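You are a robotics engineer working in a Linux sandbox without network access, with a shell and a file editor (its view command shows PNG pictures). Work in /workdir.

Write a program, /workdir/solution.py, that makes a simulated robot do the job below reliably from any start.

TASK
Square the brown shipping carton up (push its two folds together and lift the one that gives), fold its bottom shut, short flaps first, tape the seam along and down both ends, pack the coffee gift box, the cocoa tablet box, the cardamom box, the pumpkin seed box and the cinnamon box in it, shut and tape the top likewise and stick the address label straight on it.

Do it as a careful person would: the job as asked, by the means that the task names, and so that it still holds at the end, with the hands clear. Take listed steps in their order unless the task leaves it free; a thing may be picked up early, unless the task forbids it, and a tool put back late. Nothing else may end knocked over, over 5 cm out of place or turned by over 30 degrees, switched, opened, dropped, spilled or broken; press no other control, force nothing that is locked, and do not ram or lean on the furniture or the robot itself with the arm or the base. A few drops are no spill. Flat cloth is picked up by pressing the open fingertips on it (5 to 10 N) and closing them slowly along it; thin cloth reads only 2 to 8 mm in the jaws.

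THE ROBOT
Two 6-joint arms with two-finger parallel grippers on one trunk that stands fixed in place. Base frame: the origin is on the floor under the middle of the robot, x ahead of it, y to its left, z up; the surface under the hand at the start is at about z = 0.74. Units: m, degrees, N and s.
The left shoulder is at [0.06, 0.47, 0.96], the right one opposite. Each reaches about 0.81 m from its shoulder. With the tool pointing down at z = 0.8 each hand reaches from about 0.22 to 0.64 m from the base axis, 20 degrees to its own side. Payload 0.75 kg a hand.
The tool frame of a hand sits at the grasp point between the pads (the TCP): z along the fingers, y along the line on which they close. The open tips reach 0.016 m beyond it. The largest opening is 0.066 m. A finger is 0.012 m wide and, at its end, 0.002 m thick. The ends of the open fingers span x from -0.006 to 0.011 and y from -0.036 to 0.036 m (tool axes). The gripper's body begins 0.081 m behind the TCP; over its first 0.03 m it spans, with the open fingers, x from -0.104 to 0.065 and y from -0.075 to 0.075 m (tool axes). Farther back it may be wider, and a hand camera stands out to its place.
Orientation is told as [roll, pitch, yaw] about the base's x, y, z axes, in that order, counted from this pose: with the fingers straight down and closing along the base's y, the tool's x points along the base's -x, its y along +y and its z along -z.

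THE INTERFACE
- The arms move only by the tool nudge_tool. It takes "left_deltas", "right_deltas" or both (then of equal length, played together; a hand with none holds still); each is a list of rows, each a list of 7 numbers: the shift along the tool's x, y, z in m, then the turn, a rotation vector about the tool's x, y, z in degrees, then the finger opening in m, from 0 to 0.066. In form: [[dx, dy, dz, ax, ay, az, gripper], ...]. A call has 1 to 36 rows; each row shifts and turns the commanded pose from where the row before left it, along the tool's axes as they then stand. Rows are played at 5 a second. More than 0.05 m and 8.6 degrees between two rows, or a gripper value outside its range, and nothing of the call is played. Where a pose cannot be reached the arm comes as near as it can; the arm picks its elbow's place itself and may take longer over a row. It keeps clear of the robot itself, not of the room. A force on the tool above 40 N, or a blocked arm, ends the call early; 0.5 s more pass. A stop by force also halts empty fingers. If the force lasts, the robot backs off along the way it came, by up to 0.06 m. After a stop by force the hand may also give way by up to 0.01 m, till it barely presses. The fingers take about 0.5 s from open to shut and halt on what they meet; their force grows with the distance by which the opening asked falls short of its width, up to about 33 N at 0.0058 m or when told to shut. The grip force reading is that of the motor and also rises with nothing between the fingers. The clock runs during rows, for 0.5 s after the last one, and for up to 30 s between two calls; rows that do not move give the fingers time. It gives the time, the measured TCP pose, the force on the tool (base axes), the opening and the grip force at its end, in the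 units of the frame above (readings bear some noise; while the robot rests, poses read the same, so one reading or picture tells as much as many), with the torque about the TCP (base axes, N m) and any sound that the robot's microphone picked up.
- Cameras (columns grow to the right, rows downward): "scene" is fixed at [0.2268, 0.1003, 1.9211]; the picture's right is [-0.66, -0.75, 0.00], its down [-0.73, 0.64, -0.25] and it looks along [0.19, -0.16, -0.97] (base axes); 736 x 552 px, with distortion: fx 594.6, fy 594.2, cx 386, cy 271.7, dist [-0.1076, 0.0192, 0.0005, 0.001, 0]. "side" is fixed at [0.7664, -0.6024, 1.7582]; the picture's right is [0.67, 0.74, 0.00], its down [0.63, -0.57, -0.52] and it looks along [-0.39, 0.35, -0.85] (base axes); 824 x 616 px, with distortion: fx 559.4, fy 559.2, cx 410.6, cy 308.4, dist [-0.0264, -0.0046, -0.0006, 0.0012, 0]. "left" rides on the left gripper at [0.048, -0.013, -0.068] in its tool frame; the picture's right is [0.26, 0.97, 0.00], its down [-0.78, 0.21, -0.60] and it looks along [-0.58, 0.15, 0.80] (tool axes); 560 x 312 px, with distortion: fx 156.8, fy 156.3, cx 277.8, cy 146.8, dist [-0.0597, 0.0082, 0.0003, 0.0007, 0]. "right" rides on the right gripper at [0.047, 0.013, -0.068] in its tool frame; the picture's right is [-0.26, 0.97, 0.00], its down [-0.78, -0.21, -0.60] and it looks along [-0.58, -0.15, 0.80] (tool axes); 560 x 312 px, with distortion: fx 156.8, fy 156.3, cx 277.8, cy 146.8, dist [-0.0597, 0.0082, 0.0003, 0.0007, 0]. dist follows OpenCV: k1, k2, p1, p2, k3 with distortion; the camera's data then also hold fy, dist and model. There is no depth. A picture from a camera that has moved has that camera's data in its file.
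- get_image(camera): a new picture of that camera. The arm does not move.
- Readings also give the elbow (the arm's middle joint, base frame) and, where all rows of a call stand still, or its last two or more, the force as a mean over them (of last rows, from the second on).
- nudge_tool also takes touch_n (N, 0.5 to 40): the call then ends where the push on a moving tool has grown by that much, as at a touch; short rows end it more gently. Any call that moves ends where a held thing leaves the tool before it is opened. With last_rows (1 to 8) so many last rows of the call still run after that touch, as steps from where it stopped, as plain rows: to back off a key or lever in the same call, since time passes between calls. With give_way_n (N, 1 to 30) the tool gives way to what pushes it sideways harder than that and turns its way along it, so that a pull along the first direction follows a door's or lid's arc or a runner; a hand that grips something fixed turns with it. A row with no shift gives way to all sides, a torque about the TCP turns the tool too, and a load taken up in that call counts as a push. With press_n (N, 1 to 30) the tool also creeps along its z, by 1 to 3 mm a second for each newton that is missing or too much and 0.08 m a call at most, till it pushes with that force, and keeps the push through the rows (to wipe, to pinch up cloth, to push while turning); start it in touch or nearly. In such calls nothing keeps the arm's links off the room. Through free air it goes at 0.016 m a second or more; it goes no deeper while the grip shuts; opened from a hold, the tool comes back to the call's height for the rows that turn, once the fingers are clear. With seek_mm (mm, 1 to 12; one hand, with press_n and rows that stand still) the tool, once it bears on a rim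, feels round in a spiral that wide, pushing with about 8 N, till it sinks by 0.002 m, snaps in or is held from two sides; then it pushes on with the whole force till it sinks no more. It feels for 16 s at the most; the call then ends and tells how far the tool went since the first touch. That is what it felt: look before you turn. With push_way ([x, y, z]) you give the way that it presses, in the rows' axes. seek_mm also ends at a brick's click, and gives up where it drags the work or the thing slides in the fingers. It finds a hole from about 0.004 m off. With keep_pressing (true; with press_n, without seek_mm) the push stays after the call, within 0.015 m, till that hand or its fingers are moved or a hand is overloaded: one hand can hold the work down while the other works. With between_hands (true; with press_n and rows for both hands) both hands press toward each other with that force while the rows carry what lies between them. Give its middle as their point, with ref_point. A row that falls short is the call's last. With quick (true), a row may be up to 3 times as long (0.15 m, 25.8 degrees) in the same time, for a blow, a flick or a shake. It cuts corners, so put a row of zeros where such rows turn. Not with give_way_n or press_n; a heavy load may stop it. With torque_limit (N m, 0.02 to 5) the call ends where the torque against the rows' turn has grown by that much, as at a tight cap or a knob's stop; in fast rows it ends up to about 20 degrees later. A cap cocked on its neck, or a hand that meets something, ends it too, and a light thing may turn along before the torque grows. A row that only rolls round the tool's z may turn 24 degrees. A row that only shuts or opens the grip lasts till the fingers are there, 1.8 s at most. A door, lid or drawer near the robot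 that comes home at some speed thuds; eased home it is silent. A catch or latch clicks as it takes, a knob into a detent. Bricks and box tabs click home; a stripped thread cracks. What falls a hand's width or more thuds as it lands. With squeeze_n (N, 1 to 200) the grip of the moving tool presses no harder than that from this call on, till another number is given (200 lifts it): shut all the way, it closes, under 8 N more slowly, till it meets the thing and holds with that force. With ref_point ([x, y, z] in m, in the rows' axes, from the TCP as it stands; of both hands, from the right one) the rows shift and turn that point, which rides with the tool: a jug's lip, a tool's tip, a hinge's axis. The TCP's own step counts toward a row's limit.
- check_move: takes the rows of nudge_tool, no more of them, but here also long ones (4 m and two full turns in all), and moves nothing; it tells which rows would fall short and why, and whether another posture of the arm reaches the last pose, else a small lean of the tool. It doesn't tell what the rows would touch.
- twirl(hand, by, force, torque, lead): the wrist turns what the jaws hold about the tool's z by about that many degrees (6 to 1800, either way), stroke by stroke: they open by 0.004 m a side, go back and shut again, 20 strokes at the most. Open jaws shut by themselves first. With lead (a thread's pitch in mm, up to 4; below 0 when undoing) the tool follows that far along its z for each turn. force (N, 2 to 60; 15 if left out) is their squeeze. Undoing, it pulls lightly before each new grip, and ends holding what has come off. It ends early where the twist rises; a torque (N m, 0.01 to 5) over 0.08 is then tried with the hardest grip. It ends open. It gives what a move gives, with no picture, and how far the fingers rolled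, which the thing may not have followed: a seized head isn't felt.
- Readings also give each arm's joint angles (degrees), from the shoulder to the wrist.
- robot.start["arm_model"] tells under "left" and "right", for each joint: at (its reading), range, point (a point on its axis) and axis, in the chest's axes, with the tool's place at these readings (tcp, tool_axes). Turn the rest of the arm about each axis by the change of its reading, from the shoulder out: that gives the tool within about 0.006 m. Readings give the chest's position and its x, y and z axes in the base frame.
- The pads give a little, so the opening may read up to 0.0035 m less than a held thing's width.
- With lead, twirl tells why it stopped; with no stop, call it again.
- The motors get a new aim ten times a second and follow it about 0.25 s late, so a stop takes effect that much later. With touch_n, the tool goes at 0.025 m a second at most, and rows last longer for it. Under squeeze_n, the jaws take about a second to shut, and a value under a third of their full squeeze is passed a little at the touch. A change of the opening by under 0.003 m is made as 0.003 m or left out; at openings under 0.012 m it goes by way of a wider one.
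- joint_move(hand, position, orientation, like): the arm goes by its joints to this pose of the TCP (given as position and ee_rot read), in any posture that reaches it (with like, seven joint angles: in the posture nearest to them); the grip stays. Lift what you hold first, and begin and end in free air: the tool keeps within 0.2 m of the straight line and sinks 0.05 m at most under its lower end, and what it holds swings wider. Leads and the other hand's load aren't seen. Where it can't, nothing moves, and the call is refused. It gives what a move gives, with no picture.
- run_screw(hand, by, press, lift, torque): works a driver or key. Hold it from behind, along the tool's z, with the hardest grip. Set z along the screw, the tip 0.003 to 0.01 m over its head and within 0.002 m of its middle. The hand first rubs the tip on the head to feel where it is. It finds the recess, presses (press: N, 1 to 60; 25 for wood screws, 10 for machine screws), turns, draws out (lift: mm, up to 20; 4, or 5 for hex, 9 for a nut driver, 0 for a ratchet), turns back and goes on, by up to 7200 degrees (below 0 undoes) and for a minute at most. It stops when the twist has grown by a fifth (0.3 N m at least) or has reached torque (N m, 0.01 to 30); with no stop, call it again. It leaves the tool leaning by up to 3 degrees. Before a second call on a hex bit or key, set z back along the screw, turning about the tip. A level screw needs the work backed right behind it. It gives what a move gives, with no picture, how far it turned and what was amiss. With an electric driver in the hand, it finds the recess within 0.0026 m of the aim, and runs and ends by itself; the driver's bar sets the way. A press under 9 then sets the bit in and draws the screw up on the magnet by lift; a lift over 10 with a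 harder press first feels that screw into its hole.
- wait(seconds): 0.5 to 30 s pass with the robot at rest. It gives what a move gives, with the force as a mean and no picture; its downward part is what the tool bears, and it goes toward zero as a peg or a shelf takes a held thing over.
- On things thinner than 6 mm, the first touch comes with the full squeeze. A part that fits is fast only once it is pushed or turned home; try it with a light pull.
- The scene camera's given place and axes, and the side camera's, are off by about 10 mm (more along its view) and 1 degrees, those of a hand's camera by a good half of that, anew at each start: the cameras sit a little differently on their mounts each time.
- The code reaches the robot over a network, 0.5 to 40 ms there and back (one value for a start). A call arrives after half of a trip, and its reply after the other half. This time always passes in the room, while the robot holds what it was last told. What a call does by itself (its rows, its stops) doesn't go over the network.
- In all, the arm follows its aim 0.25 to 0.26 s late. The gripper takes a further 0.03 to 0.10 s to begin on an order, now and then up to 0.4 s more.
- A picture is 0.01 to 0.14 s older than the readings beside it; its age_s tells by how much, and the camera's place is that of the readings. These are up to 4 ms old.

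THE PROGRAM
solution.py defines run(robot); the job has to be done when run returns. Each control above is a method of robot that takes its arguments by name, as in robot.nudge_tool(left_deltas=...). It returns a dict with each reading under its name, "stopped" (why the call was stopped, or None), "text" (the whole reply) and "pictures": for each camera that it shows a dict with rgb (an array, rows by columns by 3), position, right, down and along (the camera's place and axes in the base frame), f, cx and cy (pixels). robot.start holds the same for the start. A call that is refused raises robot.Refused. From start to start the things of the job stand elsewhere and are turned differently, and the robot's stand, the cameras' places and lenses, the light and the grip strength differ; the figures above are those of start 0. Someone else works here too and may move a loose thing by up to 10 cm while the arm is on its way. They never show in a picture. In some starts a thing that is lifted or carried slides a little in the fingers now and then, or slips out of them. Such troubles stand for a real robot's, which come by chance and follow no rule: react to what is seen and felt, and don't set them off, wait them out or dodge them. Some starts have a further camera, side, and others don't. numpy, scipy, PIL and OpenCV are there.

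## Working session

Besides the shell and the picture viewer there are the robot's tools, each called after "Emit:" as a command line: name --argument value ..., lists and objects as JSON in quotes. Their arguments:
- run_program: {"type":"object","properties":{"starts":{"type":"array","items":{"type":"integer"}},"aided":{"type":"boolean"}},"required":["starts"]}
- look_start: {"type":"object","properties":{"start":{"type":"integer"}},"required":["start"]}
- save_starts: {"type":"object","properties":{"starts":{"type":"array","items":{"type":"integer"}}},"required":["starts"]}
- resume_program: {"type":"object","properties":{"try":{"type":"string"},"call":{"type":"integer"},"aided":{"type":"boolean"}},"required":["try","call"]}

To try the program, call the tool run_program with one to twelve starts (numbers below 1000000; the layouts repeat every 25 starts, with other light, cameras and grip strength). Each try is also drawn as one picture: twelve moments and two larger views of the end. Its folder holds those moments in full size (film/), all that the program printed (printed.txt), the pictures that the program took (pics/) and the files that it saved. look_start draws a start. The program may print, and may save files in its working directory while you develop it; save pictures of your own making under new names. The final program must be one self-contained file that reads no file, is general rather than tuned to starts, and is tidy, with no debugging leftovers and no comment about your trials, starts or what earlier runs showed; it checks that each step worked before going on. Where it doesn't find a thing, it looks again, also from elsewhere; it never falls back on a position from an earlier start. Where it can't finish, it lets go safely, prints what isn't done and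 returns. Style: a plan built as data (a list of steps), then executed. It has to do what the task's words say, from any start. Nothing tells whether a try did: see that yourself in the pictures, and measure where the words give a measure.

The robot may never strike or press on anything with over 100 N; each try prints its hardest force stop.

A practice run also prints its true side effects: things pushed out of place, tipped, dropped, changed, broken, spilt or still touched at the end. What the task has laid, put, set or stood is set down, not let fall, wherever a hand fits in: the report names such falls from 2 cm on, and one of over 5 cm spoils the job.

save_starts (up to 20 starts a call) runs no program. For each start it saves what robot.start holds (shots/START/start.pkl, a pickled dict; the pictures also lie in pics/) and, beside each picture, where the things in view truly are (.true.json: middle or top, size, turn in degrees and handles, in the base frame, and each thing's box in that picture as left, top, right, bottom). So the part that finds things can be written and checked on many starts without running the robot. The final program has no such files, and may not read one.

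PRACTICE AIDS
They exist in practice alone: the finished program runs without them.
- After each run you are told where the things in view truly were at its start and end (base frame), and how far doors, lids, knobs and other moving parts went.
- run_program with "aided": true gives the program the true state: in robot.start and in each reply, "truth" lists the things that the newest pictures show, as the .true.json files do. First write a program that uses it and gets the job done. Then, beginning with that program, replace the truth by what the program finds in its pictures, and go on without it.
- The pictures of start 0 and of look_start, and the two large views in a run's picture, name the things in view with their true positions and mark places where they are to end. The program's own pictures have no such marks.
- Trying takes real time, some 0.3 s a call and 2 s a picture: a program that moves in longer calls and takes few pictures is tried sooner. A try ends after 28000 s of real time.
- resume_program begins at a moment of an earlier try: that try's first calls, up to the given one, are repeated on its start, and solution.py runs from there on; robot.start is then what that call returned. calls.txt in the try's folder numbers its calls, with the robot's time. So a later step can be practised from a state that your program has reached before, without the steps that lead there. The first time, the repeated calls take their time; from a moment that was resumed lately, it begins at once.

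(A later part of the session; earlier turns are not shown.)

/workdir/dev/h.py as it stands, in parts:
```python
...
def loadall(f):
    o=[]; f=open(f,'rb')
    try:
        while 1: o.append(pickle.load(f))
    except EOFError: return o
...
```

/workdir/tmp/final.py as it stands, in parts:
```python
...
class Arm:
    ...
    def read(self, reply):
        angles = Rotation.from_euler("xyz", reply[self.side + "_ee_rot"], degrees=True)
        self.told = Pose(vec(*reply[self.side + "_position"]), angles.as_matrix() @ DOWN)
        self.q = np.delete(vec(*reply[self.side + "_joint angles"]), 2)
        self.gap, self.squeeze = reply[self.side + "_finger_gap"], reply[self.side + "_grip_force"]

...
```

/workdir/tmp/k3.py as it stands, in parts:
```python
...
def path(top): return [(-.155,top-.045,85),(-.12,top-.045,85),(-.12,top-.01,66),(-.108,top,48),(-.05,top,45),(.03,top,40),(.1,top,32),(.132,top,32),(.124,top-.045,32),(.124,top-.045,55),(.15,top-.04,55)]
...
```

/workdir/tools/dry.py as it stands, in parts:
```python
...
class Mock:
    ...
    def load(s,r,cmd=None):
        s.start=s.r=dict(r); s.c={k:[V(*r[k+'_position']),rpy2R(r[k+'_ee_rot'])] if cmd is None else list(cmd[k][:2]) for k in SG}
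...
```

```bash
cd /workdir && sed -n 226,277p runs/121_start3014/log.txt | cut -c1-220; cat dev/h.py | head -220
```

```text
MARK 361 take_gun
  confirm 366 tape hand 0.82
  over 366 tape [ 396 -350] 6 err [ 4 -1] 1.3
shut 371 roller in hand [181  26  -3] turn [ 0.   0.2 -1.2] gap 0.0218 lag [ 0  0 -1] [  19   30  107   -2   44 -167]
rolled 372 roller in hand [176  27   4] turn [-0.  -0.2 -0.6] gap 0.0218 lag [0 0 0] [ -19   37  103   69  106 -172]
up 374 roller in hand [176  27   5] turn [-0.1 -0.3 -0.6] gap 0.0218 lag [-1  0  0] [ -19   28  103   71  109 -161]
high 376 roller in hand [177  34   1] turn [-0.1 -0.4 -0.4] gap 0.0218 lag [-2  4  0] [21  0 65 -1 26  1]
low 379 roller in hand [177  33   2] turn [-0.  -0.3 -0.2] gap 0.0218 lag [ 0 -1 -3] [ 20   0 118   1 -28  -1]
done 1s 379  th=92 c [413 -47 792] yaw=-22.8 tilt=0 roll=180 fb=90 rb=90 bt=90 ft=90 rt=90 lag [  4 -13  31] [ 0 -1 -3]
MARK 379 tape_far_end
  seen 382 [412 -47] [157  89  90  90  90  90] err [-2  0] yaw -0.6 th -3.1 match 0.72
measured [177  32   2] ['0.43', '0.73'] 383 roller in hand [177  30   3] turn [-0.  -0.1 -0.9] gap 0.0218 lag [0 0 0] [ 21  30  80 -78 -46  60]
 385 want [-139   20] 84 true [-138    1   18] al 81 ax [ 1 -1] lag [-12  -4  -8] slid [-2  0] 0.6 fl 90 90 90 rips 1
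 386 want [-139   38] 83 true [-140    0   33] al 80 ax [1 0] lag [-11  -3  -9] slid [-2  0] 0.6 fl 90 90 90 rips 1
 387 want [-139   56] 82 true [-137    1   48] al 79 ax [1 0] lag [-11  -3 -12] slid [-2  0] 0.6 fl 90 90 90 rips 1
 388 want [-116   90] 83 true [-118    4   82] al 83 ax [-1 -1] lag [ -1   3 -10] slid [-2  0] 0.6 fl 90 90 90 rips 0
  seen 389 [411 -47] [156  89  90  90  90  90] err [-2  0] yaw -0.8 th -2.9 match 0.59
measured [188  26   1] ['0.51', '0.60'] 390 roller in hand [185  29   4] turn [-0.  -0.3 -1.2] gap 0.0218 lag [  2   3 -10] [ 26  24  95 -64 -48  43]
 391 want [-116   70] 80 true [-114    1   71] al 81 ax [ 0 -2] lag [-4  2  9] slid [-2  0] 0.8 fl 90 90 90 rips 1
 392 want [-90  70] 76 true [-86   2  71] al 77 ax [ 0 -2] lag [-2  2  7] slid [-2  0] 0.8 fl 90 90 90 rips 1
done 1s 392  th=92 c [413 -47 792] yaw=-22.8 tilt=0 roll=180 fb=90 rb=90 bt=90 ft=90 rt=90 lag [  5 -13  31] [2 1 7]
MARK 392 tape_seam
 396 want [-60  70] 69.0 true [-48   4  71] al 72 ax [ 0 -2] lag [-1  3  7] slid [-2  1] 0.8 fl 90 90 90 rips 2
 397 want [-29  70] 62.0 true [-19   2  71] al 64 ax [ 0 -2] lag [-2  2  9] slid [-2  1] 0.8 fl 90 90 90 rips 1
 398 want [ 2 70] 55.0 true [12  3 70] al 57 ax [ 0 -1] lag [-2  2 10] slid [-2  1] 0.8 fl 90 90 90 rips 2
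 399 want [33 70] 48.0 true [43  4 70] al 50 ax [ 0 -2] lag [-2  2 10] slid [-2  1] 0.8 fl 90 90 90 rips 1
 400 want [64 70] 41.0 true [69  2 70] al 42 ax [ 0 -1] lag [-2  3  9] slid [-2  1] 0.8 fl 90 90 90 rips 2
 401 want [95 70] 34.0 true [98  1 69] al 34 ax [ 1 -1] lag [-2  1  7] slid [-2  1] 0.8 fl 90 90 90 rips 1
  seen 402 [412 -46] [157  89  90  90  90  90] err [-1  1] yaw -0.4 th -3.2 match 0.61
done 0s 402  th=92 c [413 -47 792] yaw=-22.8 tilt=0 roll=180 bb=90 bt=90 ft=90 lt=90 rt=90 lag [ 6 -4 22] [2 1 7]
MARK 402 tape_near_end
 403 want [145  60] 30 true [156  -1  48] al 34 ax [1 1] lag [-3  1 -3] slid [-1  0] 0.4 fl 90 90 90 rips 1
 404 want [139  38] 30 true [140  -1  33] al 33 ax [1 1] lag [5 1 1] slid [-1  0] 0.4 fl 90 90 90 rips 1
 405 want [139  38] 30 true [140  -2  32] al 33 ax [1 1] lag [10  0  2] slid [-1  0] 0.4 fl 90 90 90 rips 0
 406 want [139  22] 30 true [141  -4  16] al 33 ax [1 2] lag [9 0 2] slid [-1  0] 0.4 fl 90 90 90 rips 1
SND 407 snap rip
 407 want [139   6] 30 true [138  -3   2] al 32 ax [1 1] lag [9 1 3] slid [-1  0] 0.4 fl 90 90 90 rips 1
 408 want [139  18] 38 true [139  -6   6] al 40 ax [2 2] lag [ 3  1 -9] slid [-2  0] 0.3 fl 90 90 90 rips 0
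 409 want [139  15] 46 true [139  -4   6] al 48 ax [1 3] lag [ 3  3 -7] slid [-2  0] 0.3 fl 90 90 90 rips 0
SND 410 snap
 410 want [139  12] 52 true [139  -4   4] al 53 ax [1 3] lag [ 4  3 -7] slid [-2  0] 0.3 fl 90 90 90 rips 0
done 0s 412  th=92 c [414 -47 792] yaw=-22.8 tilt=0 roll=180 bb=90 bt=90 ft=90 lt=90 rt=90 lag [ 2  0 -1] [ 2  4 -7]
MARK 412 put_gun_back
STOP 417 stopped in row 34 (right hand): the held thing left the tool; the commanded pose is now th
SND 417 thud thud
over 421 roller in hand [ 171   -2 -139] turn [-23.4  16.3 128.8] gap 0.0 lag [-1 -1 -1] [ -19   28  103   71  109 -161]
TROUBLE 421 put_gun_back the tape gun has slipped from the fingers
at 421  th=92 c [414 -47 792] yaw=-22.7 tilt=0 roll=180 fb=90 lb=90 bt=90 ft=90 lt=90 rt=90 lag [-4 -2  2] [-1 -1 -1]
PRINT Trouble: the tape gun has slipped from the fingers
MARK 421 let_go
done 0s 423 STALE th=92 c [414 -47 792] yaw=-22.7 tilt=0 roll=180 fb=90 lb=90 bt=90 ft=90 lt=90 rt=90 lag [-4 -2  2] [-1  0  2]
MARK 423 review
"""development harness: builds src into one module, logs, records replies, checkpoints the job"""
import sys,glob,pickle,os,copy,types,time,json,traceback
_src=''.join(open(f).read() for f in sorted(glob.glob('/workdir/src/*.py')))
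_path='/workdir/tmp/lib_%d.py'%os.getpid() if os.getcwd()=='/workdir' else os.path.abspath('lib.py')
if os.getcwd()!='/workdir': open(_path,'w').write(_src)
else:
    import linecache; linecache.cache[_path]=(len(_src),None,_src.splitlines(True),_path)
lib=types.ModuleType('lib'); sys.modules['lib']=lib; exec(compile(_src,_path,'exec'),lib.__dict__)
from lib import *
sys.path.insert(0,'/workdir/dev')
from truth import carton_truth,gun_truth
np.set_printoptions(precision=4,suppress=True,linewidth=200)
D=types.SimpleNamespace(n=0,truth={},gauge=(np.eye(3),np.zeros(3)),mute=False,job=None,record=True,out=None,step='',dry=False)
def log(*a):
    if D.out: print(*a,file=D.out); return
    with open('log.txt','a') as f: print(*a,file=f)
lib.log=log; lib.DRY=False
def mm(v): return (np.asarray(v)*1000).round(0).astype(int)
lib.mm=mm
def loadall(f):
    o=[]; f=open(f,'rb')
    try:
        while 1: o.append(pickle.load(f))
    except EOFError: return o
def pack(r):
    r=dict(r); r['pictures']={k:{**p,'rgb':cv2.imencode('.png',p['rgb'])[1]} for k,p in r.get('pictures',{}).items()}; return r
def unpack(r):
    r=dict(r); r['pictures']={k:{**p,'rgb':cv2.imdecode(p['rgb'],1)} for k,p in r.get('pictures',{}).items()}; return r
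def take(r):
    if 'truth' in r:
        T={t['name'].replace('brown shipping ',''):t for t in r['truth']}; has=any('flap' in k or 'wall' in k for k in T)
        D.truth={**{k:v for k,v in D.truth.items() if not(has and 'carton' in k)},**{k:v for k,v in T.items() if has or 'carton' not in k}}; D.stale=not has
_call=Rig.call
def call(s,name,**kw):
    D.n+=1; k=len(s.sounds)
    try: r=_call(s,name,**kw)
    except s.robot.Refused as e:
        log('REFUSED',D.n,name,str(e)[:100])
        if D.record: pickle.dump((D.n,name,None),open('replies.pkl','ab'))
        raise
    take(r)
    if 'left_position' in r: D.F=[vec(*r[k+'_contact_force']).round().astype(int) for k in SIDES]
    if D.record: pickle.dump((D.n,name,pack(r)),open('replies.pkl','ab'))
    if r.get('stopped'): log('STOP',D.n,r['stopped'][:90])
    if [x for x in s.sounds[k:] if not(D.mute and x=='rip')]: log('SND',D.n,*s.sounds[k:])
    if 'out of reach' in r['text']: log('REACH',D.n)
    return r
Rig.call=call
Rig.__getstate__=lambda s:{k:v for k,v in s.__dict__.items() if k!='robot'}
def mark(name,step=None):
    if D.record: pickle.dump((D.n,name,step,pickle.dumps((D.job,D.gauge,D.truth))),open('marks.pkl','ab'))
    log('MARK',D.n,name)
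lib.mark=mark
def restore(robot,run,call):
    n,name,step,blob=[m for m in loadall('/workdir/runs/%s/marks.pkl'%run) if m[0]==call][-1]
    D.job,D.gauge,D.truth=pickle.loads(blob); D.n=n; D.job.rig.robot=robot
    if type(robot).__name__=='Mock': robot.dry(D.job)
    return step
def setgauge():
    C=carton_truth(D.truth); c=D.job.carton
    if C: R=rot_z(c.yaw-yaw_of(C['R'][:,0])); D.gauge=R,c.centre-R@flat(C['t'])
def mine(p): return D.gauge[0]@vec(*p)+D.gauge[1]
def ct():
    C=carton_truth(D.truth)
    if C: C.update(R=D.gauge[0]@C['R'],t=mine(C['t']),c=mine(C['c']))
    return C
def angles(tag=''):
    if D.dry: return
    C=ct()
    if not C: return log(tag,D.n,'no truth')
    R=C['R']; up=abs(R[2,0])>.7
    log(tag,D.n,'STALE'*getattr(D,'stale',0),'th=%.0f'%C['th'],'c' if up else 'o',mm(C['c' if up else 't']),'yaw=%.1f'%yaw_of(R[:,1 if up else 0]),'tilt=%.0f'%np.degrees(np.arccos(abs(R[2,0 if up else 2]))),'roll=%.0f'%np.degrees(np.arccos(-R[2,0])),*['%s=%.0f'%(k,v) for k,v in sorted(C['fl'].items(),key=lambda kv:kv[0][::-1]) if abs(v)>3],'lag',*[mm(a.lag) for a in D.job.rig.arms.values()])
lib.angles=angles
def forces(tag=''): log(tag,D.n,*[x for a,F in zip(D.job.rig.arms.values(),D.F) for x in('|',mm(a.tips),'lag',mm(a.lag),'F',F)])
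lib.forces=forces
def snap(cam,tag=''):
    r=D.job.rig.call('get_image',camera=cam); cv2.imwrite('im%03d_%s_%s.png'%(D.n,tag,cam),r['pictures'][cam]['rgb'][:,:,::-1])
lib.snap=snap
def stepname(step):
    f=getattr(step,'func',step); k=getattr(step,'keywords',{})
    return f.__name__+('_'+k['name'][:4] if 'name' in k else '')
def logged(step,key,skip=None):
    def go(job,*a):
        if skip and skip(key): return
        name=stepname(step); mark(name,key); t0=time.process_time()
        try: step(job,*a)
        except Trouble as e: log('TROUBLE',D.n,name,e); angles('at'); D.troubles+=1; raise
        except Exception: log('CRASH',D.n,traceback.format_exc()[-700:]); D.troubles+=99; raise
        if name=='survey': setgauge(); calib(job)
        angles('done %.0fs'%(time.process_time()-t0))
        if name==D.upto: mark('end',key and (key[0],key[1]+1)); raise Halt()
    return go
class Halt(BaseException): pass
def drive(robot,source=None,upto=None,most=3):
    """run PLAN from its start or from the mark source=(run, call); gives up after so many troubles"""
    D.upto=upto; D.troubles=0; first=[(0,0)]
    if source: first[0]=restore(robot,*source); job=D.job
    else: job=D.job=Job(robot); take(robot.start); D.record and pickle.dump((0,'start',pack(robot.start)),open('replies.pkl','ab'))
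    lib.PLAN=[(n,[logged(st,(i,j),lambda key:key<first[0]) for j,st in enumerate(steps)]) for i,(n,steps) in enumerate(PLAN)]
    lib.survey=lib.PLAN[0][1][0]; rv=logged(review,None); lg=logged(let_go,None)
    def again(job): first[0]=(0,0) if not source else (first[0][0],0); rv(job)
    def leave(job):
        lg(job)
        if D.troubles>=most: raise Halt()
    lib.review=again; lib.let_go=leave; lib.print=lambda *a:(print(*a),log('PRINT',*a))
    try: log('PRINT','The carton is done' if all(carry_out(job,steps) for _,steps in lib.PLAN) else 'Not done')
    except Halt: pass
class Replay:
    """gives back the recorded replies of a run"""
    class Refused(Exception): pass
    def __init__(s,run,call=0):
        s.R={n:(name,r) for n,name,r in loadall('/workdir/runs/%s/replies.pkl'%run)}; s.start=unpack(s.R[0][1]) if 0 in s.R else None; s.n=call; D.record=False; D.out=sys.stdout; D.n=call
    def __getattr__(s,name):
        def f(**kw):
            s.n+=1
            while s.R[s.n][0]!=name: s.n+=1
            if s.R[s.n][1] is None: raise s.Refused()
            return unpack(s.R[s.n][1])
        return f
def montage(ims,cols,name='m',scale=1):
    h=max(i.shape[0] for i in ims); w=max(i.shape[1] for i in ims); ims=list(ims)+[np.zeros((1,1,3),np.uint8)]*(-len(ims)%cols)
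    P=[cv2.copyMakeBorder(np.uint8(i),0,h-i.shape[0],0,w-i.shape[1],0) for i in ims]
    M=np.vstack([np.hstack(P[i:i+cols]) for i in range(0,len(P),cols)])
    cv2.imwrite('/workdir/tmp/%s.png'%name,cv2.resize(M,None,fx=scale,fy=scale,interpolation=cv2.INTER_AREA)[:,:,::-1])
def draw(V,S,k=1):
    im=cv2.resize(np.uint8(V.rgb),None,fx=k,fy=k,interpolation=cv2.INTER_CUBIC); V.place()
    for sh in S:
        e=Sighting(V,sh,3)
        if not len(e.found): continue
        ok=np.zeros(len(e.found),bool); ok[e.found]=np.abs(e.misses())<1.2
        for p,o in zip(V.project(e.points()),ok): cv2.circle(im,tuple(((p+.5)*k).astype(int)),int(k>1),(0,255,0) if o else (255,0,255),-1)
    return im
lib.draw=draw
def calib(job):
    o=[]
    for n,sh in job.loose.items():
        t=D.truth.get(n) or D.truth.get('red '+n)
        if t:
            p=mine(t['handles'][0] if 'gun' in n else t['centre']); o.append('%s %s %.1f'%(n[:4],mm(sh.value[:2]-p[:2]),wrap(sh.yaw-t['yaw']-(0 if 'gun' in n else 90)-yaw_of(D.gauge[0][:,0]),180)))
    log('  gauge',mm(mine((.45,0,0))-vec(.45,0,0))[:2],'%.2f'%yaw_of(D.gauge[0][:,0]),'edge %.3f'%job.near_edge,*o)
    for a in job.rig.arms.values(): log('  ',a.side,a.offsets.value.round(1),mm(a.seat.value[:3]),a.seat.value[3:5].round(1),mm(a.mount.value[:3]))
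def report(job,shape,views,sightings):
    C=ct(); v=shape.value; e=''
    if C:
        up=abs(C['R'][2,0])>.7; e='err %s yaw %.1f th %.1f'%(mm(v[:2]-C['c' if up else 't'][:2]),wrap(v[2]-yaw_of(C['R'][:,1 if up else 0]),180),v[3]-C['th'])
    log('  seen',D.n,mm(v[:2]),v[2:].round(0).astype(int),e,'match',*['%.2f'%match([s]) for s in sightings])
    if D.record: cv2.imwrite('fit%03d.jpg'%D.n,np.vstack([cv2.resize(draw(views[0],[shape]),(560,420))]+[draw(V,[shape]) for V in views[1:]])[:,:,::-1])
lib.report=report
def seen(job,name,view):
    sh=job.loose[name]; t=D.truth.get(name) or D.truth.get('red '+name); e=''
    if t: p=mine(t['handles'][0] if 'gun' in name else t['centre']); e='err %s %.1f'%(mm(sh.value[:2]-p[:2]),wrap(sh.yaw-t['yaw']-(0 if 'gun' in name else 90)-yaw_of(D.gauge[0][:,0]),180))
    log('  over',D.n,name[:4],mm(sh.value[:2]),'%.0f'%sh.yaw,e)
    if D.record: cv2.imwrite('fit%03d.jpg'%D.n,draw(view,[sh],2)[:,:,::-1])
lib.seen=seen
def confirmed(job,name,view,merit):
    if merit<.7 or view.arm: log('  confirm',D.n,name[:4],'hand' if view.arm else 'scene','%.2f'%merit)
lib.confirmed=confirmed
def keep(view):
    if D.record: cv2.imwrite('tape%03d.jpg'%D.n,np.uint8(view.rgb)[:,:,::-1])
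lib.keep=keep
def truegun():
    """roller and axes of the gun in the right hand"""
    t=gun_truth(D.truth)
    if not t or D.dry: return None,None
    d=D.gauge[0]@t['d']; z=-D.job.rig.right.pose.R[:,2]; z=unit(z-d*(d@z)); G=np.c_[d,np.cross(z,d),z]@rot_z(-10.2)
    return mine(t['h'])+G@ROLLER,G
def inhand(tag=''):
    r,G=truegun(); a=D.job.rig.right; P=a.pose
    if r is not None: log(tag,D.n,'roller in hand',mm((r-P.p)@P.R),'turn',rotvec(P.R.T@G@DOWN@rot_z(180)).round(1),'gap',a.gap,'lag',mm(a.lag),a.q.round(0).astype(int))
lib.inhand=inhand
def rolled(tag,want):
    r,G=truegun(); C=ct(); a=D.job.rig.right; site=D.job.site
    if r is None or not C: return
    t=heading(yaw_of(C['R'][:,1])); t=t*np.sign(t@site.along); M=np.array([t,np.cross(t,Z),Z]); x=-G[:,0]
    log(tag,D.n,'want',mm(want[:2]),want[2],'true',mm(M@(r-C['c'])),'al %.0f'%np.degrees(np.arctan2(x[2],x@t)),'ax',np.degrees(M@G[:,2])[[0,2]].round().astype(int),'lag',mm(M@a.lag),'slid',mm(M@(C['c']-site.centre))[:2],'%.1f'%wrap(yaw_of(t)-site.yaw),'fl',*['%.0f'%v for k,v in sorted(C['fl'].items()) if k[0] in 'fb' and v>20],'rips',D.job.rig.sounds.count('rip'))
lib.rolled=rolled; D.mute=True
def boxlog(name,arm,tag):
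    if D.dry: return
    t=D.truth.get(name); C=ct(); site=D.job.site; M=np.array([site.along,site.across,Z]); o=[]
    if t:
        c=mine(t['centre']); P=arm.pose
        o=['hand',mm((c-P.p)@P.R),'tilt',t.get('tilt')]+(['at',mm(M@(c-site.centre-FLOOR*Z)),'yaw %.0f'%wrap(t['yaw']-90+yaw_of(D.gauge[0][:,0])-site.yaw,180)] if tag!='lifted' else [])
    if C and tag not in('lifted','over'): o+=['slid',mm(M@(C['c']-site.centre))[:2],*['%s=%.0f'%(k,v) for k,v in C['fl'].items() if k[1]=='t' and abs(v)>3]]
    log('  ',name[:4],tag,D.n,*o,'lag',mm(M@arm.lag),'gap',arm.gap)
lib.boxlog=boxlog
def labellog(tag):
    if D.dry: return
    t=D.truth.get('address label'); f=D.truth.get('label feeder'); a=D.job.rig.left; site=D.job.site; M=np.array([site.along,site.across,Z])
    if t: c=mine(t['centre']); log('  label',tag,D.n,'hand',mm((c-a.tips)@a.pose.R),'site',mm(M@(c-site.at(0,0,LONG_HINGE))),'yaw',t['yaw'],'tilt',t['tilt'],'z',t['foot_top_z'],'size',t['size'],'feeder',f and (mm(f['centre'][:2]),f['yaw']),'gap',a.gap,'lag',mm(a.lag),mm(D.job.rig.right.lag))
    else: log('  label',tag,'unseen')
lib.labellog=labellog
exec(open('/workdir/dev/clash.py').read())
def views_at(run,call,count=3):
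    """job and the last pictures up to that call, offline"""
    run=os.path.basename(glob.glob('/workdir/runs/%s*'%run)[0]); D.record=False; D.out=sys.stdout
    n0=max(m[0] for m in loadall('/workdir/runs/%s/marks.pkl'%run) if m[0]<call); restore(None,run,n0); job=D.job
    RR=[x for x in loadall('/workdir/runs/%s/replies.pkl'%run) if n0<x[0]<=call and x[2]]; want=[n for n,k,r in RR if k=='get_image'][-count:]; V=[]
    for n,k,r in RR:
        take(r)
        if 'left_position' in r:
            for a in job.rig.arms.values(): a.read(r)
        if n in want: (cam,p),=unpack(r)['pictures'].items(); V.append(job.eyes.view(cam,p))
    return job,V
def trueshape():
    C=ct(); up=C['R'][2,0]; e='b' if up<0 else 't'; yaw=yaw_of(C['R'][:,1]*(1 if up<0 else -1)); o='fbrl' if up<0 else 'fblr'
    return Site(flat(C['c']),yaw,ON_FLAPS if up<0 else ON_BOTTOM,C['th'] if up<0 else 180-C['th']),[C['fl'].get(w+e,0) for w in o]
def wedgelog():
    if D.dry: return
    C=ct(); site=D.job.site; a=D.job.rig.right
    if not C: return
    t=heading(yaw_of(C['R'][:,1])); t=t*np.sign(t@site.along); M=np.array([t,np.cross(t,Z),Z])
    log('   right tips',mm(M@(a.tips-C['c'])-SHORT_HINGE*Z),'lag',mm(M@a.lag),'slid',mm(M@(C['c']-site.centre))[:2],'%.1f'%wrap(yaw_of(t)-site.yaw))
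lib.wedgelog=wedgelog
```

```bash
cd /workdir && cat dev/truth.py | head -60; cat > tmp/g1.py <<'E'
exec(open('/workdir/dev/h.py').read())
for run,a,b in (('121_start3014',415,421),('121_start3020',443,450),('121_start3023',393,398)):
    for n,k,r in loadall('/workdir/runs/%s/replies.pkl'%run):
        if r and a<=n<=b and 'truth' in r:
            for t in r['truth']:
                if 'gun' in t['name']: print(run[-4:],n,'t=%.1f'%r.get('time_s',0),r.get('right_position'),{k:v for k,v in t.items() if k not in('box','name','boxes')})
        if r and a<=n<=b and r.get('stopped'): print(r['text'][:600])
E
python tmp/g1.py | cut -c1-420
```

```text
"""development only: the carton's full pose from the aided truth"""
import numpy as np
from scipy.spatial.transform import Rotation as Rot
from scipy.optimize import least_squares
def carton_truth(T):
    T={k.replace('brown shipping ',''):v for k,v in T.items()}
    th=None
    for n in('right wall','left wall','back wall'):
        if 'carton '+n in T: th=T['carton '+n]['now']; th=180-th if n=='back wall' else th; break
    def model(th):
        t=np.radians(th); d=np.array([0,-np.cos(t),np.sin(t)]); nr=np.array([0,-np.sin(t),-np.cos(t)]); z0=.0015; h=.0018
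        A=np.array([0,-.12,z0]); B=np.array([0,.12,z0]); C=A+.17*d; D=B+.17*d; X=np.array([1.,0,0]); Y=np.array([0,1.,0])
        W={'front':(np.zeros(3),.051,Y),'back':((C+D)/2+[0,0,h],.051,-Y),'right':(A+.085*d+h*nr,.047,-d),'left':(B+.085*d-h*nr,.047,d)}
        P=[];Q=[]
        def add(a,b): P.append(a);Q.append(b)
        def addv(a,b): VP.append(a);VQ.append(b)
        VP=[];VQ=[]
        if 'carton' in T: add(np.zeros(3),T['carton']['centre'])
        if 'carton inside' in T: add(np.array([-.045,0,.0865]),T['carton inside']['top'])
        for n,(c,x,ax) in W.items():
            t=T.get('carton %s wall'%n)
            if t: add(c,t['centre']); add({'right':A,'back':C,'left':D}[n],t['pivot']); addv(-X,t['axis'])
            for e,s in(('bottom',-1),('top',1)):
                t=T.get('carton %s %s flap'%(n,e))
                if t: add(c+s*x*X,t['pivot']); addv(-s*ax,t['axis'])
        return map(np.array,(P,Q,VP,VQ))
    def fit(th):
        P,Q,VP,VQ=model(th)
        if len(P)<2 or len(VP)<1: return None
        R=Rot.align_vectors(np.r_[Q-Q.mean(0),VQ*.1],np.r_[P-P.mean(0),VP*.1])[0].as_matrix(); t=Q.mean(0)-R@P.mean(0)
        return np.abs(P@R.T+t-Q).mean()+.1*np.abs(VP@R.T-VQ).mean(),R,t,th
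    F=[f for f in map(fit,[th] if th is not None else np.arange(2,178,1.)) if f]
    if not F: return None
    e,R,t,th=min(F,key=lambda f:f[0])
    fl={''.join(w[0] for w in n.split()[1:3]):v['now'] for n,v in T.items() if n.endswith('flap')}
    c=t+R@np.array([0,-.085*np.cos(np.radians(th)),.0015+.085*np.sin(np.radians(th))])
    return dict(R=R,t=t,c=c,th=th,fl=fl,err=e)
def describe(T):
    C=carton_truth(T); s=''
    if C:
        R=C['R']; s='th=%.1f c=%s top=%s long=%s '%(C['th'],C['c'].round(3),R[:,0].round(2),R[:,1].round(2))+' '.join('%s=%.0f'%(k,v) for k,v in sorted(C['fl'].items(),key=lambda kv:kv[0][::-1]) if abs(v)>.5 or C['th']>20)
    return s
def gun_truth(T):
    t=T.get('red tape gun')
    if not t: return None
    c=np.array(t['centre']); h=np.array(t['handles'][0]); return dict(c=c,h=h,d=(c-h)/np.linalg.norm(c-h),tilt=t['tilt'],yaw=t['yaw'],z=t['foot_top_z'])
3014 415 t=995.6 [0.5552, -0.2893, 1.12] {'centre': [0.56, -0.315, 1.07], 'size': [0.307, 0.125, 0.058], 'yaw': 87.0, 'tilt': 91, 'foot_top_z': [0.913, 1.228], 'handles': [[0.554, -0.305, 1.164]]}
3014 416 t=997.4 [0.566, -0.2843, 1.3738] {'centre': [0.567, -0.303, 1.324], 'size': [0.307, 0.125, 0.058], 'yaw': 114.0, 'tilt': 90, 'foot_top_z': [1.167, 1.481], 'handles': [[0.564, -0.293, 1.419]]}
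3014 417 t=1005.3 [0.4397, -0.4013, 1.0548] {'centre': [0.629, -0.492, 0.767], 'size': [0.307, 0.125, 0.058], 'yaw': -143.0, 'tilt': 176, 'foot_top_z': [0.726, 0.808], 'handles': [[0.714, -0.449, 0.761]]}
time_s: 1005.3
left_position: [0.2143, 0.5601, 1.0861]
left_ee_rot: [-0.3, -10.5, 29.9]
left_contact_force: [-0.6, -0.1, 0.5]
left_ft_torque: [-0.06, 0.03, 0.01]
left_finger_gap: 0.0657
left_grip_force: 0.0
left_joint angles: [-30.8, -41.1, 0.0, 120.1, 0.5, 90.5, -0.9]
left_elbow: [-0.0709, 0.3921, 1.2249]
right_position: [0.4397, -0.4013, 1.0548]
right_ee_rot: [-88.3, -64.7, -179.5]
right_contact_force: [-3.2, 1.3, -0.6]
right_ft_torque: [-0.16, 0.02, -0.15]
right_finger_gap: 0.0
right_grip_force: 17.2
right_joint angles: [-18.7, 19.8, 0.0, 103.6, 77.6, 106.7, -150.6]
right_elbow: [0.2088, -0
3014 418 t=1006.6 [0.4339, -0.4072, 1.0109] {'centre': [0.629, -0.491, 0.767], 'size': [0.307, 0.125, 0.058], 'yaw': -143.0, 'tilt': 176, 'foot_top_z': [0.727, 0.808], 'handles': [[0.714, -0.448, 0.761]]}
3014 419 t=1007.3 [0.4333, -0.4077, 1.0051] {'centre': [0.629, -0.491, 0.767], 'size': [0.307, 0.125, 0.058], 'yaw': -143.0, 'tilt': 176, 'foot_top_z': [0.727, 0.808], 'handles': [[0.714, -0.448, 0.761]]}
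3014 420 t=1008.2 [0.4285, -0.404, 1.0004] {'centre': [0.629, -0.491, 0.767], 'size': [0.307, 0.125, 0.058], 'yaw': -143.0, 'tilt': 176, 'foot_top_z': [0.727, 0.808], 'handles': [[0.714, -0.448, 0.761]]}
3014 421 t=1009.2 [0.4291, -0.4068, 1.0001] {'centre': [0.629, -0.491, 0.767], 'size': [0.307, 0.125, 0.058], 'yaw': -143.0, 'tilt': 176, 'foot_top_z': [0.727, 0.808], 'handles': [[0.714, -0.448, 0.761]]}
3020 443 t=1004.2 [0.1982, 0.0358, 1.0802] {'centre': [0.222, 0.03, 1.038], 'size': [0.307, 0.125, 0.058], 'yaw': -29.0, 'tilt': 88, 'foot_top_z': [0.873, 1.204], 'handles': [[0.17, 0.056, 1.114]]}
3020 444 t=1008.6 [0.3869, -0.1818, 1.2569] {'centre': [0.413, -0.181, 1.199], 'size': [0.307, 0.125, 0.058], 'yaw': -19.0, 'tilt': 91, 'foot_top_z': [1.039, 1.36], 'handles': [[0.386, -0.17, 1.29]]}
3020 445 t=1013.2 [0.5543, -0.2934, 1.1184] {'centre': [0.641, -0.501, 0.789], 'size': [0.307, 0.125, 0.058], 'yaw': 112.0, 'tilt': 90, 'foot_top_z': [0.676, 0.903], 'handles': [[0.675, -0.587, 0.772]]}
time_s: 1013.2
left_position: [0.2175, 0.5593, 1.0824]
left_ee_rot: [-0.1, -10.0, 29.6]
left_contact_force: [0.1, 0.6, 2.2]
left_ft_torque: [-0.16, 0.19, 0.03]
left_finger_gap: 0.066
left_grip_force: 0.1
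left_joint angles: [-29.6, -40.4, 0.0, 120.4, 0.1, 90.0, 0.0]
left_elbow: [-0.07, 0.3959, 1.2272]
right_position: [0.5543, -0.2934, 1.1184]
right_ee_rot: [-71.0, -89.5, 90.4]
right_contact_force: [-0.3, 0.1, -2.2]
right_ft_torque: [0.1, -0.27, 0.04]
right_finger_gap: 0.0
right_grip_force: 23.2
right_joint angles: [19.8, 0.1, 0.0, 117.8, 0.8, -27.8, -1.2]
right_elbow: [0.1169, -0.4501, 1.2601]

3020 446 t=1014.0 [0.5538, -0.2918, 1.1205] {'centre': [0.641, -0.501, 0.789], 'size': [0.307, 0.125, 0.058], 'yaw': 112.0, 'tilt': 90, 'foot_top_z': [0.676, 0.903], 'handles': [[0.675, -0.587, 0.772]]}
3020 448 t=1023.5 [0.4506, -0.3726, 1.0105] {'centre': [0.641, -0.501, 0.789], 'size': [0.307, 0.125, 0.058], 'yaw': 112.0, 'tilt': 90, 'foot_top_z': [0.676, 0.903], 'handles': [[0.675, -0.587, 0.772]]}
3020 449 t=1024.3 [0.4508, -0.3724, 1.0099] {'centre': [0.641, -0.501, 0.789], 'size': [0.307, 0.125, 0.058], 'yaw': 112.0, 'tilt': 90, 'foot_top_z': [0.676, 0.903], 'handles': [[0.675, -0.587, 0.772]]}
3020 450 t=1025.2 [0.4499, -0.3702, 1.0062] {'centre': [0.641, -0.501, 0.789], 'size': [0.307, 0.125, 0.058], 'yaw': 112.0, 'tilt': 90, 'foot_top_z': [0.676, 0.903], 'handles': [[0.675, -0.587, 0.772]]}
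3023 393 t=961.1 [0.5559, -0.29, 1.12] {'centre': [0.566, -0.312, 1.064], 'size': [0.307, 0.125, 0.058], 'yaw': 59.0, 'tilt': 92, 'foot_top_z': [0.908, 1.221], 'handles': [[0.558, -0.3, 1.158]]}
3023 394 t=962.9 [0.565, -0.2838, 1.3747] {'centre': [0.573, -0.302, 1.319], 'size': [0.307, 0.125, 0.058], 'yaw': 90.0, 'tilt': 91, 'foot_top_z': [1.163, 1.475], 'handles': [[0.567, -0.29, 1.413]]}
3023 395 t=970.5 [0.4438, -0.4306, 1.0876] {'centre': [0.683, -0.435, 0.789], 'size': [0.307, 0.125, 0.058], 'yaw': 179.0, 'tilt': 90, 'foot_top_z': [0.676, 0.903], 'handles': [[0.776, -0.436, 0.772]]}
time_s: 970.5
left_position: [0.2152, 0.5592, 1.0828]
left_ee_rot: [0.0, -10.5, 29.6]
left_contact_force: [1.2, 2.4, 2.9]
left_ft_torque: [-0.18, 0.16, -0.05]
left_finger_gap: 0.0659
left_grip_force: 0.1
left_joint angles: [-30.0, -41.1, 0.0, 120.7, 0.1, 90.0, -0.4]
left_elbow: [-0.072, 0.3942, 1.2251]
right_position: [0.4438, -0.4306, 1.0876]
right_ee_rot: [-87.4, -68.1, 171.0]
right_contact_force: [-2.9, 1.7, -0.8]
right_ft_torque: [-0.04, 0.0, -0.08]
right_finger_gap: 0.0
right_grip_force: 15.7
right_joint angles: [-23.8, 14.3, 0.0, 104.6, 80.6, 104.5, -142.1]
right_elbow: [0.1809, -0.5231,
3023 396 t=972.2 [0.4297, -0.4597, 1.0084] {'centre': [0.683, -0.435, 0.789], 'size': [0.307, 0.125, 0.058], 'yaw': 179.0, 'tilt': 90, 'foot_top_z': [0.676, 0.903], 'handles': [[0.776, -0.436, 0.772]]}
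3023 397 t=972.9 [0.4294, -0.4603, 1.0042] {'centre': [0.683, -0.435, 0.789], 'size': [0.307, 0.125, 0.058], 'yaw': 179.0, 'tilt': 90, 'foot_top_z': [0.676, 0.903], 'handles': [[0.776, -0.436, 0.772]]}
3023 398 t=973.9 [0.4278, -0.4594, 0.9984] {'centre': [0.683, -0.435, 0.789], 'size': [0.307, 0.125, 0.058], 'yaw': 179.0, 'tilt': 90, 'foot_top_z': [0.676, 0.903], 'handles': [[0.776, -0.436, 0.772]]}
```

```bash
cd /workdir && cat > tmp/g2.py <<'E'
import glob,re,os,pickle,sys
sys.path.insert(0,'.')
def loadall(f):
    o=[]; f=open(f,'rb')
    try:
        while 1: o.append(pickle.load(f))
    except EOFError: return o
for d in sorted(glob.glob('runs/*_start*')):
    k=int(os.path.basename(d).split('_')[0])
    if k<104 or not os.path.exists(d+'/log.txt'): continue
    L=open(d+'/log.txt').read().splitlines(); step='';ev=[];guns=0
    for l in L:
        if l.startswith('MARK'):
            step=l.split()[2]; guns+=step=='put_gun_back'
        if 'STOP' in l and 'held' in l: ev.append('%s@%s'%(step,l.split()[1]))
    sq=[]
    if guns and os.path.exists(d+'/replies.pkl'):
        for n,kk,r in loadall(d+'/replies.pkl'):
            if r and 'right_finger_gap' in r and .021<r['right_finger_gap']<.0225: sq.append(r['right_grip_force'])
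    if guns or ev: print(os.path.basename(d),'putbacks',guns,'squeeze %.0f'%(sorted(sq)[len(sq)//2] if sq else 0),ev)
E
python tmp/g2.py
```

```text
104_start5 putbacks 1 squeeze 21 []
105_start1 putbacks 1 squeeze 20 []
105_start2 putbacks 2 squeeze 29 []
105_start5 putbacks 1 squeeze 21 []
109_start5 putbacks 1 squeeze 21 ['put_gun_back@453']
110_start5 putbacks 1 squeeze 21 []
111_start24 putbacks 2 squeeze 26 []
111_start3 putbacks 2 squeeze 33 ['pack_box_coff@237']
111_start6 putbacks 2 squeeze 33 []
111_start8 putbacks 2 squeeze 33 []
112_start10 putbacks 2 squeeze 33 []
112_start12 putbacks 2 squeeze 33 []
112_start14 putbacks 2 squeeze 30 []
112_start15 putbacks 2 squeeze 23 []
112_start9 putbacks 2 squeeze 33 []
114_start11 putbacks 2 squeeze 28 []
114_start16 putbacks 2 squeeze 30 []
114_start17 putbacks 2 squeeze 33 []
114_start18 putbacks 2 squeeze 33 []
114_start19 putbacks 2 squeeze 33 []
114_start20 putbacks 1 squeeze 20 []
116_start11 putbacks 2 squeeze 28 []
116_start13 putbacks 2 squeeze 26 []
116_start17 putbacks 2 squeeze 33 []
116_start20 putbacks 2 squeeze 20 []
116_start22 putbacks 2 squeeze 33 []
116_start4 putbacks 2 squeeze 33 ['take_gun@137']
117_start0 putbacks 2 squeeze 33 []
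117_start1 putbacks 3 squeeze 20 []
117_start21 putbacks 2 squeeze 33 []
117_start23 putbacks 2 squeeze 22 []
117_start7 putbacks 2 squeeze 29 []
118_start1001 putbacks 2 squeeze 33 []
118_start1005 putbacks 2 squeeze 20 []
118_start1011 putbacks 2 squeeze 26 []
118_start1012 putbacks 2 squeeze 33 []
118_start1024 putbacks 2 squeeze 33 []
118_start5 putbacks 2 squeeze 21 []
120_start2013 putbacks 2 squeeze 29 []
120_start2019 putbacks 2 squeeze 33 []
121_start3003 putbacks 2 squeeze 32 []
121_start3004 putbacks 2 squeeze 33 []
121_start3006 putbacks 2 squeeze 29 []
121_start3009 putbacks 2 squeeze 24 []
121_start3010 putbacks 2 squeeze 29 []
121_start3014 putbacks 2 squeeze 23 ['put_gun_back@417']
121_start3015 putbacks 5 squeeze 33 []
121_start3016 putbacks 2 squeeze 21 ['pack_box_coff@224']
121_start3018 putbacks 2 squeeze 30 []
121_start3020 putbacks 2 squeeze 33 ['pack_box_coco@253', 'put_gun_back@445']
121_start3022 putbacks 2 squeeze 33 []
121_start3023 putbacks 2 squeeze 21 ['put_gun_back@395']
```

```bash
cd /workdir && grep -n -B8 -A8 "STOP 137" runs/116_start4/log.txt | cut -c1-200; python tools/gunhand.py 109_start5 447 455 | cut -c1-200; cat > tmp/g3.py <<'E'
import glob,re,os,pickle,sys
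exec(open('/workdir/dev/h.py').read())
for run in ('121_start3014','121_start3020','121_start3023'):
    print(run); print(open('/workdir/runs/%s/calls.txt'%run).read().splitlines()[:3])
E
python tmp/g3.py | cut -c1-300; ls runs/121_start3014
```

```text
55-  seen 128 [427 -36] [157  90  90  90  90  90] err [0 2] yaw -0.2 th -1.8 match 0.89
56-lid 102 0.99999976
57-lid 56 0.98346806
58-done 0s 128  th=92 c [427 -38 876] yaw=157.3 tilt=0 roll=0 bb=90 fb=90 lb=92 rb=92 lag [ 2 -8 30] [-3  0  0]
59-MARK 128 take_gun
60-  confirm 133 tape hand 0.81
61-  over 133 tape [ 365 -265] 349 err [ 5 -1] -0.3
62-shut 136 roller in hand [180  28  -4] turn [ 0.1  0.4 -0.9] gap 0.0217 lag [ 0  0 -1] [  29   30  107    0   44 -140]
63:STOP 137 stopped in row 9 (right hand): the held thing left the tool; the commanded pose is now the
64-rolled 138 roller in hand [269 -43  77] turn [ -5.7  -6.6 -61. ] gap 0.0 lag [3 1 6] [ -11   27  123   90   93 -170]
65-up 141 roller in hand [330 -27  82] turn [ -5.7  -6.6 -61.2] gap 0.0 lag [-1  0  0] [ -12   16  124   90   92 -159]
66-TROUBLE 141 take_gun the tape gun has slipped from the fingers
67-at 141  th=92 c [427 -38 876] yaw=157.3 tilt=0 roll=0 bb=87 fb=85 lb=92 rb=92 lag [  1 -10  34] [-1  0  0]
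68-PRINT Trouble: the tape gun has slipped from the fingers
69-MARK 141 let_go
70-done 0s 146 STALE th=92 c [427 -38 876] yaw=157.3 tilt=0 roll=0 bb=53 fb=53 lb=92 rb=92 lag [8 4 3] [-1  1  2]
71-MARK 146 review
447 nudge hand [174  82  -5] turn [ 0  2 17] gap 0.0264 roller [196 -15  95] tcp [250 -10] z [ 1 -1] slid [-1  0] 0 90 90 90 L [12 66 53] 
448 nudge hand [175  83  -4] turn [ 0  2 17] gap 0.0264 roller [197 -12  96] tcp [250 -10] z [1 0] slid [-1  0] 0 90 90 90 L [ 57 108 122] 
449 nudge hand [175  83  -4] turn [ 0  2 17] gap 0.0264 roller [197 -12  98] tcp [251 -10] z [1 0] slid [-1  0] 0 90 90 90 L [422 464 270] 
450 nudge hand [189  48   3] turn [0 0 5] gap 0.0231 roller [ -13 -118  258] tcp [ -26 -121] z [0 0] slid [-1  0] 0 90 90 L [422 464 270] 
451 nudge hand [192  38   2] turn [0 0 2] gap 0.0221 roller [-198 -148  130] tcp [-221 -174] z [-42   0] slid [-1  0] 0 90 90 L [423 464 269] 
452 joint hand [193  35   8] turn [ 0 -2  1] gap 0.0218 roller [-209 -141  387] tcp [-229 -166] z [-42  -2] slid [-1  0] 0 90 90 L [423 463 269] 
453 nudge hand [85 47 68] turn [ 1  7 12] gap 0.0 roller [-189 -175  389] tcp [-200 -251] z [-15   2] slid [-1  0] 0 90 90 L [423 463 269] thud, thud stopped in row 16 (right hand): the held
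454 nudge hand [-125 -141  -15] turn [-1  9 36] gap 0.0 roller [-193 -224  395] tcp [-131 -239] z [25  0] slid [-1  0] 0 90 90 90 L [423 463 269] thud 
455 joint hand [-133 -144  -17] turn [-1  9 36] gap 0.0 roller [-193 -225  395] tcp [-130 -240] z [26  0] slid [-1  0] 0 90 90 90 L [423 463 269] 
121_start3014
['1 5.7 s nudge_tool', '2 6.5 s joint_move', '3 7.2 s joint_move']
121_start3020
['1 5.4 s nudge_tool', '2 6.1 s joint_move', '3 6.9 s joint_move']
121_start3023
['1 4.9 s nudge_tool', '2 5.6 s joint_move', '3 6.4 s joint_move']
calls.txt
film
film.png
fit045.jpg
fit059.jpg
fit074.jpg
fit092.jpg
fit105.jpg
fit117.jpg
fit122.jpg
fit139.jpg
fit146.jpg
fit159.jpg
fit182.jpg
fit200.jpg
fit213.jpg
fit225.jpg
fit229.jpg
fit243.jpg
fit248.jpg
fit260.jpg
fit271.jpg
fit286.jpg
fit292.jpg
fit306.jpg
fit311.jpg
fit324.jpg
fit336.jpg
fit351.jpg
fit361.jpg
fit366.jpg
fit382.jpg
fit389.jpg
fit402.jpg
fit427.jpg
fit440.jpg
fit479.jpg
fit492.jpg
fit530.jpg
fit543.jpg
lib.py
log.txt
marks.pkl
pics
printed.txt
replies.pkl
solution.py
tape182.jpg
tape184.jpg
tape185.jpg
```

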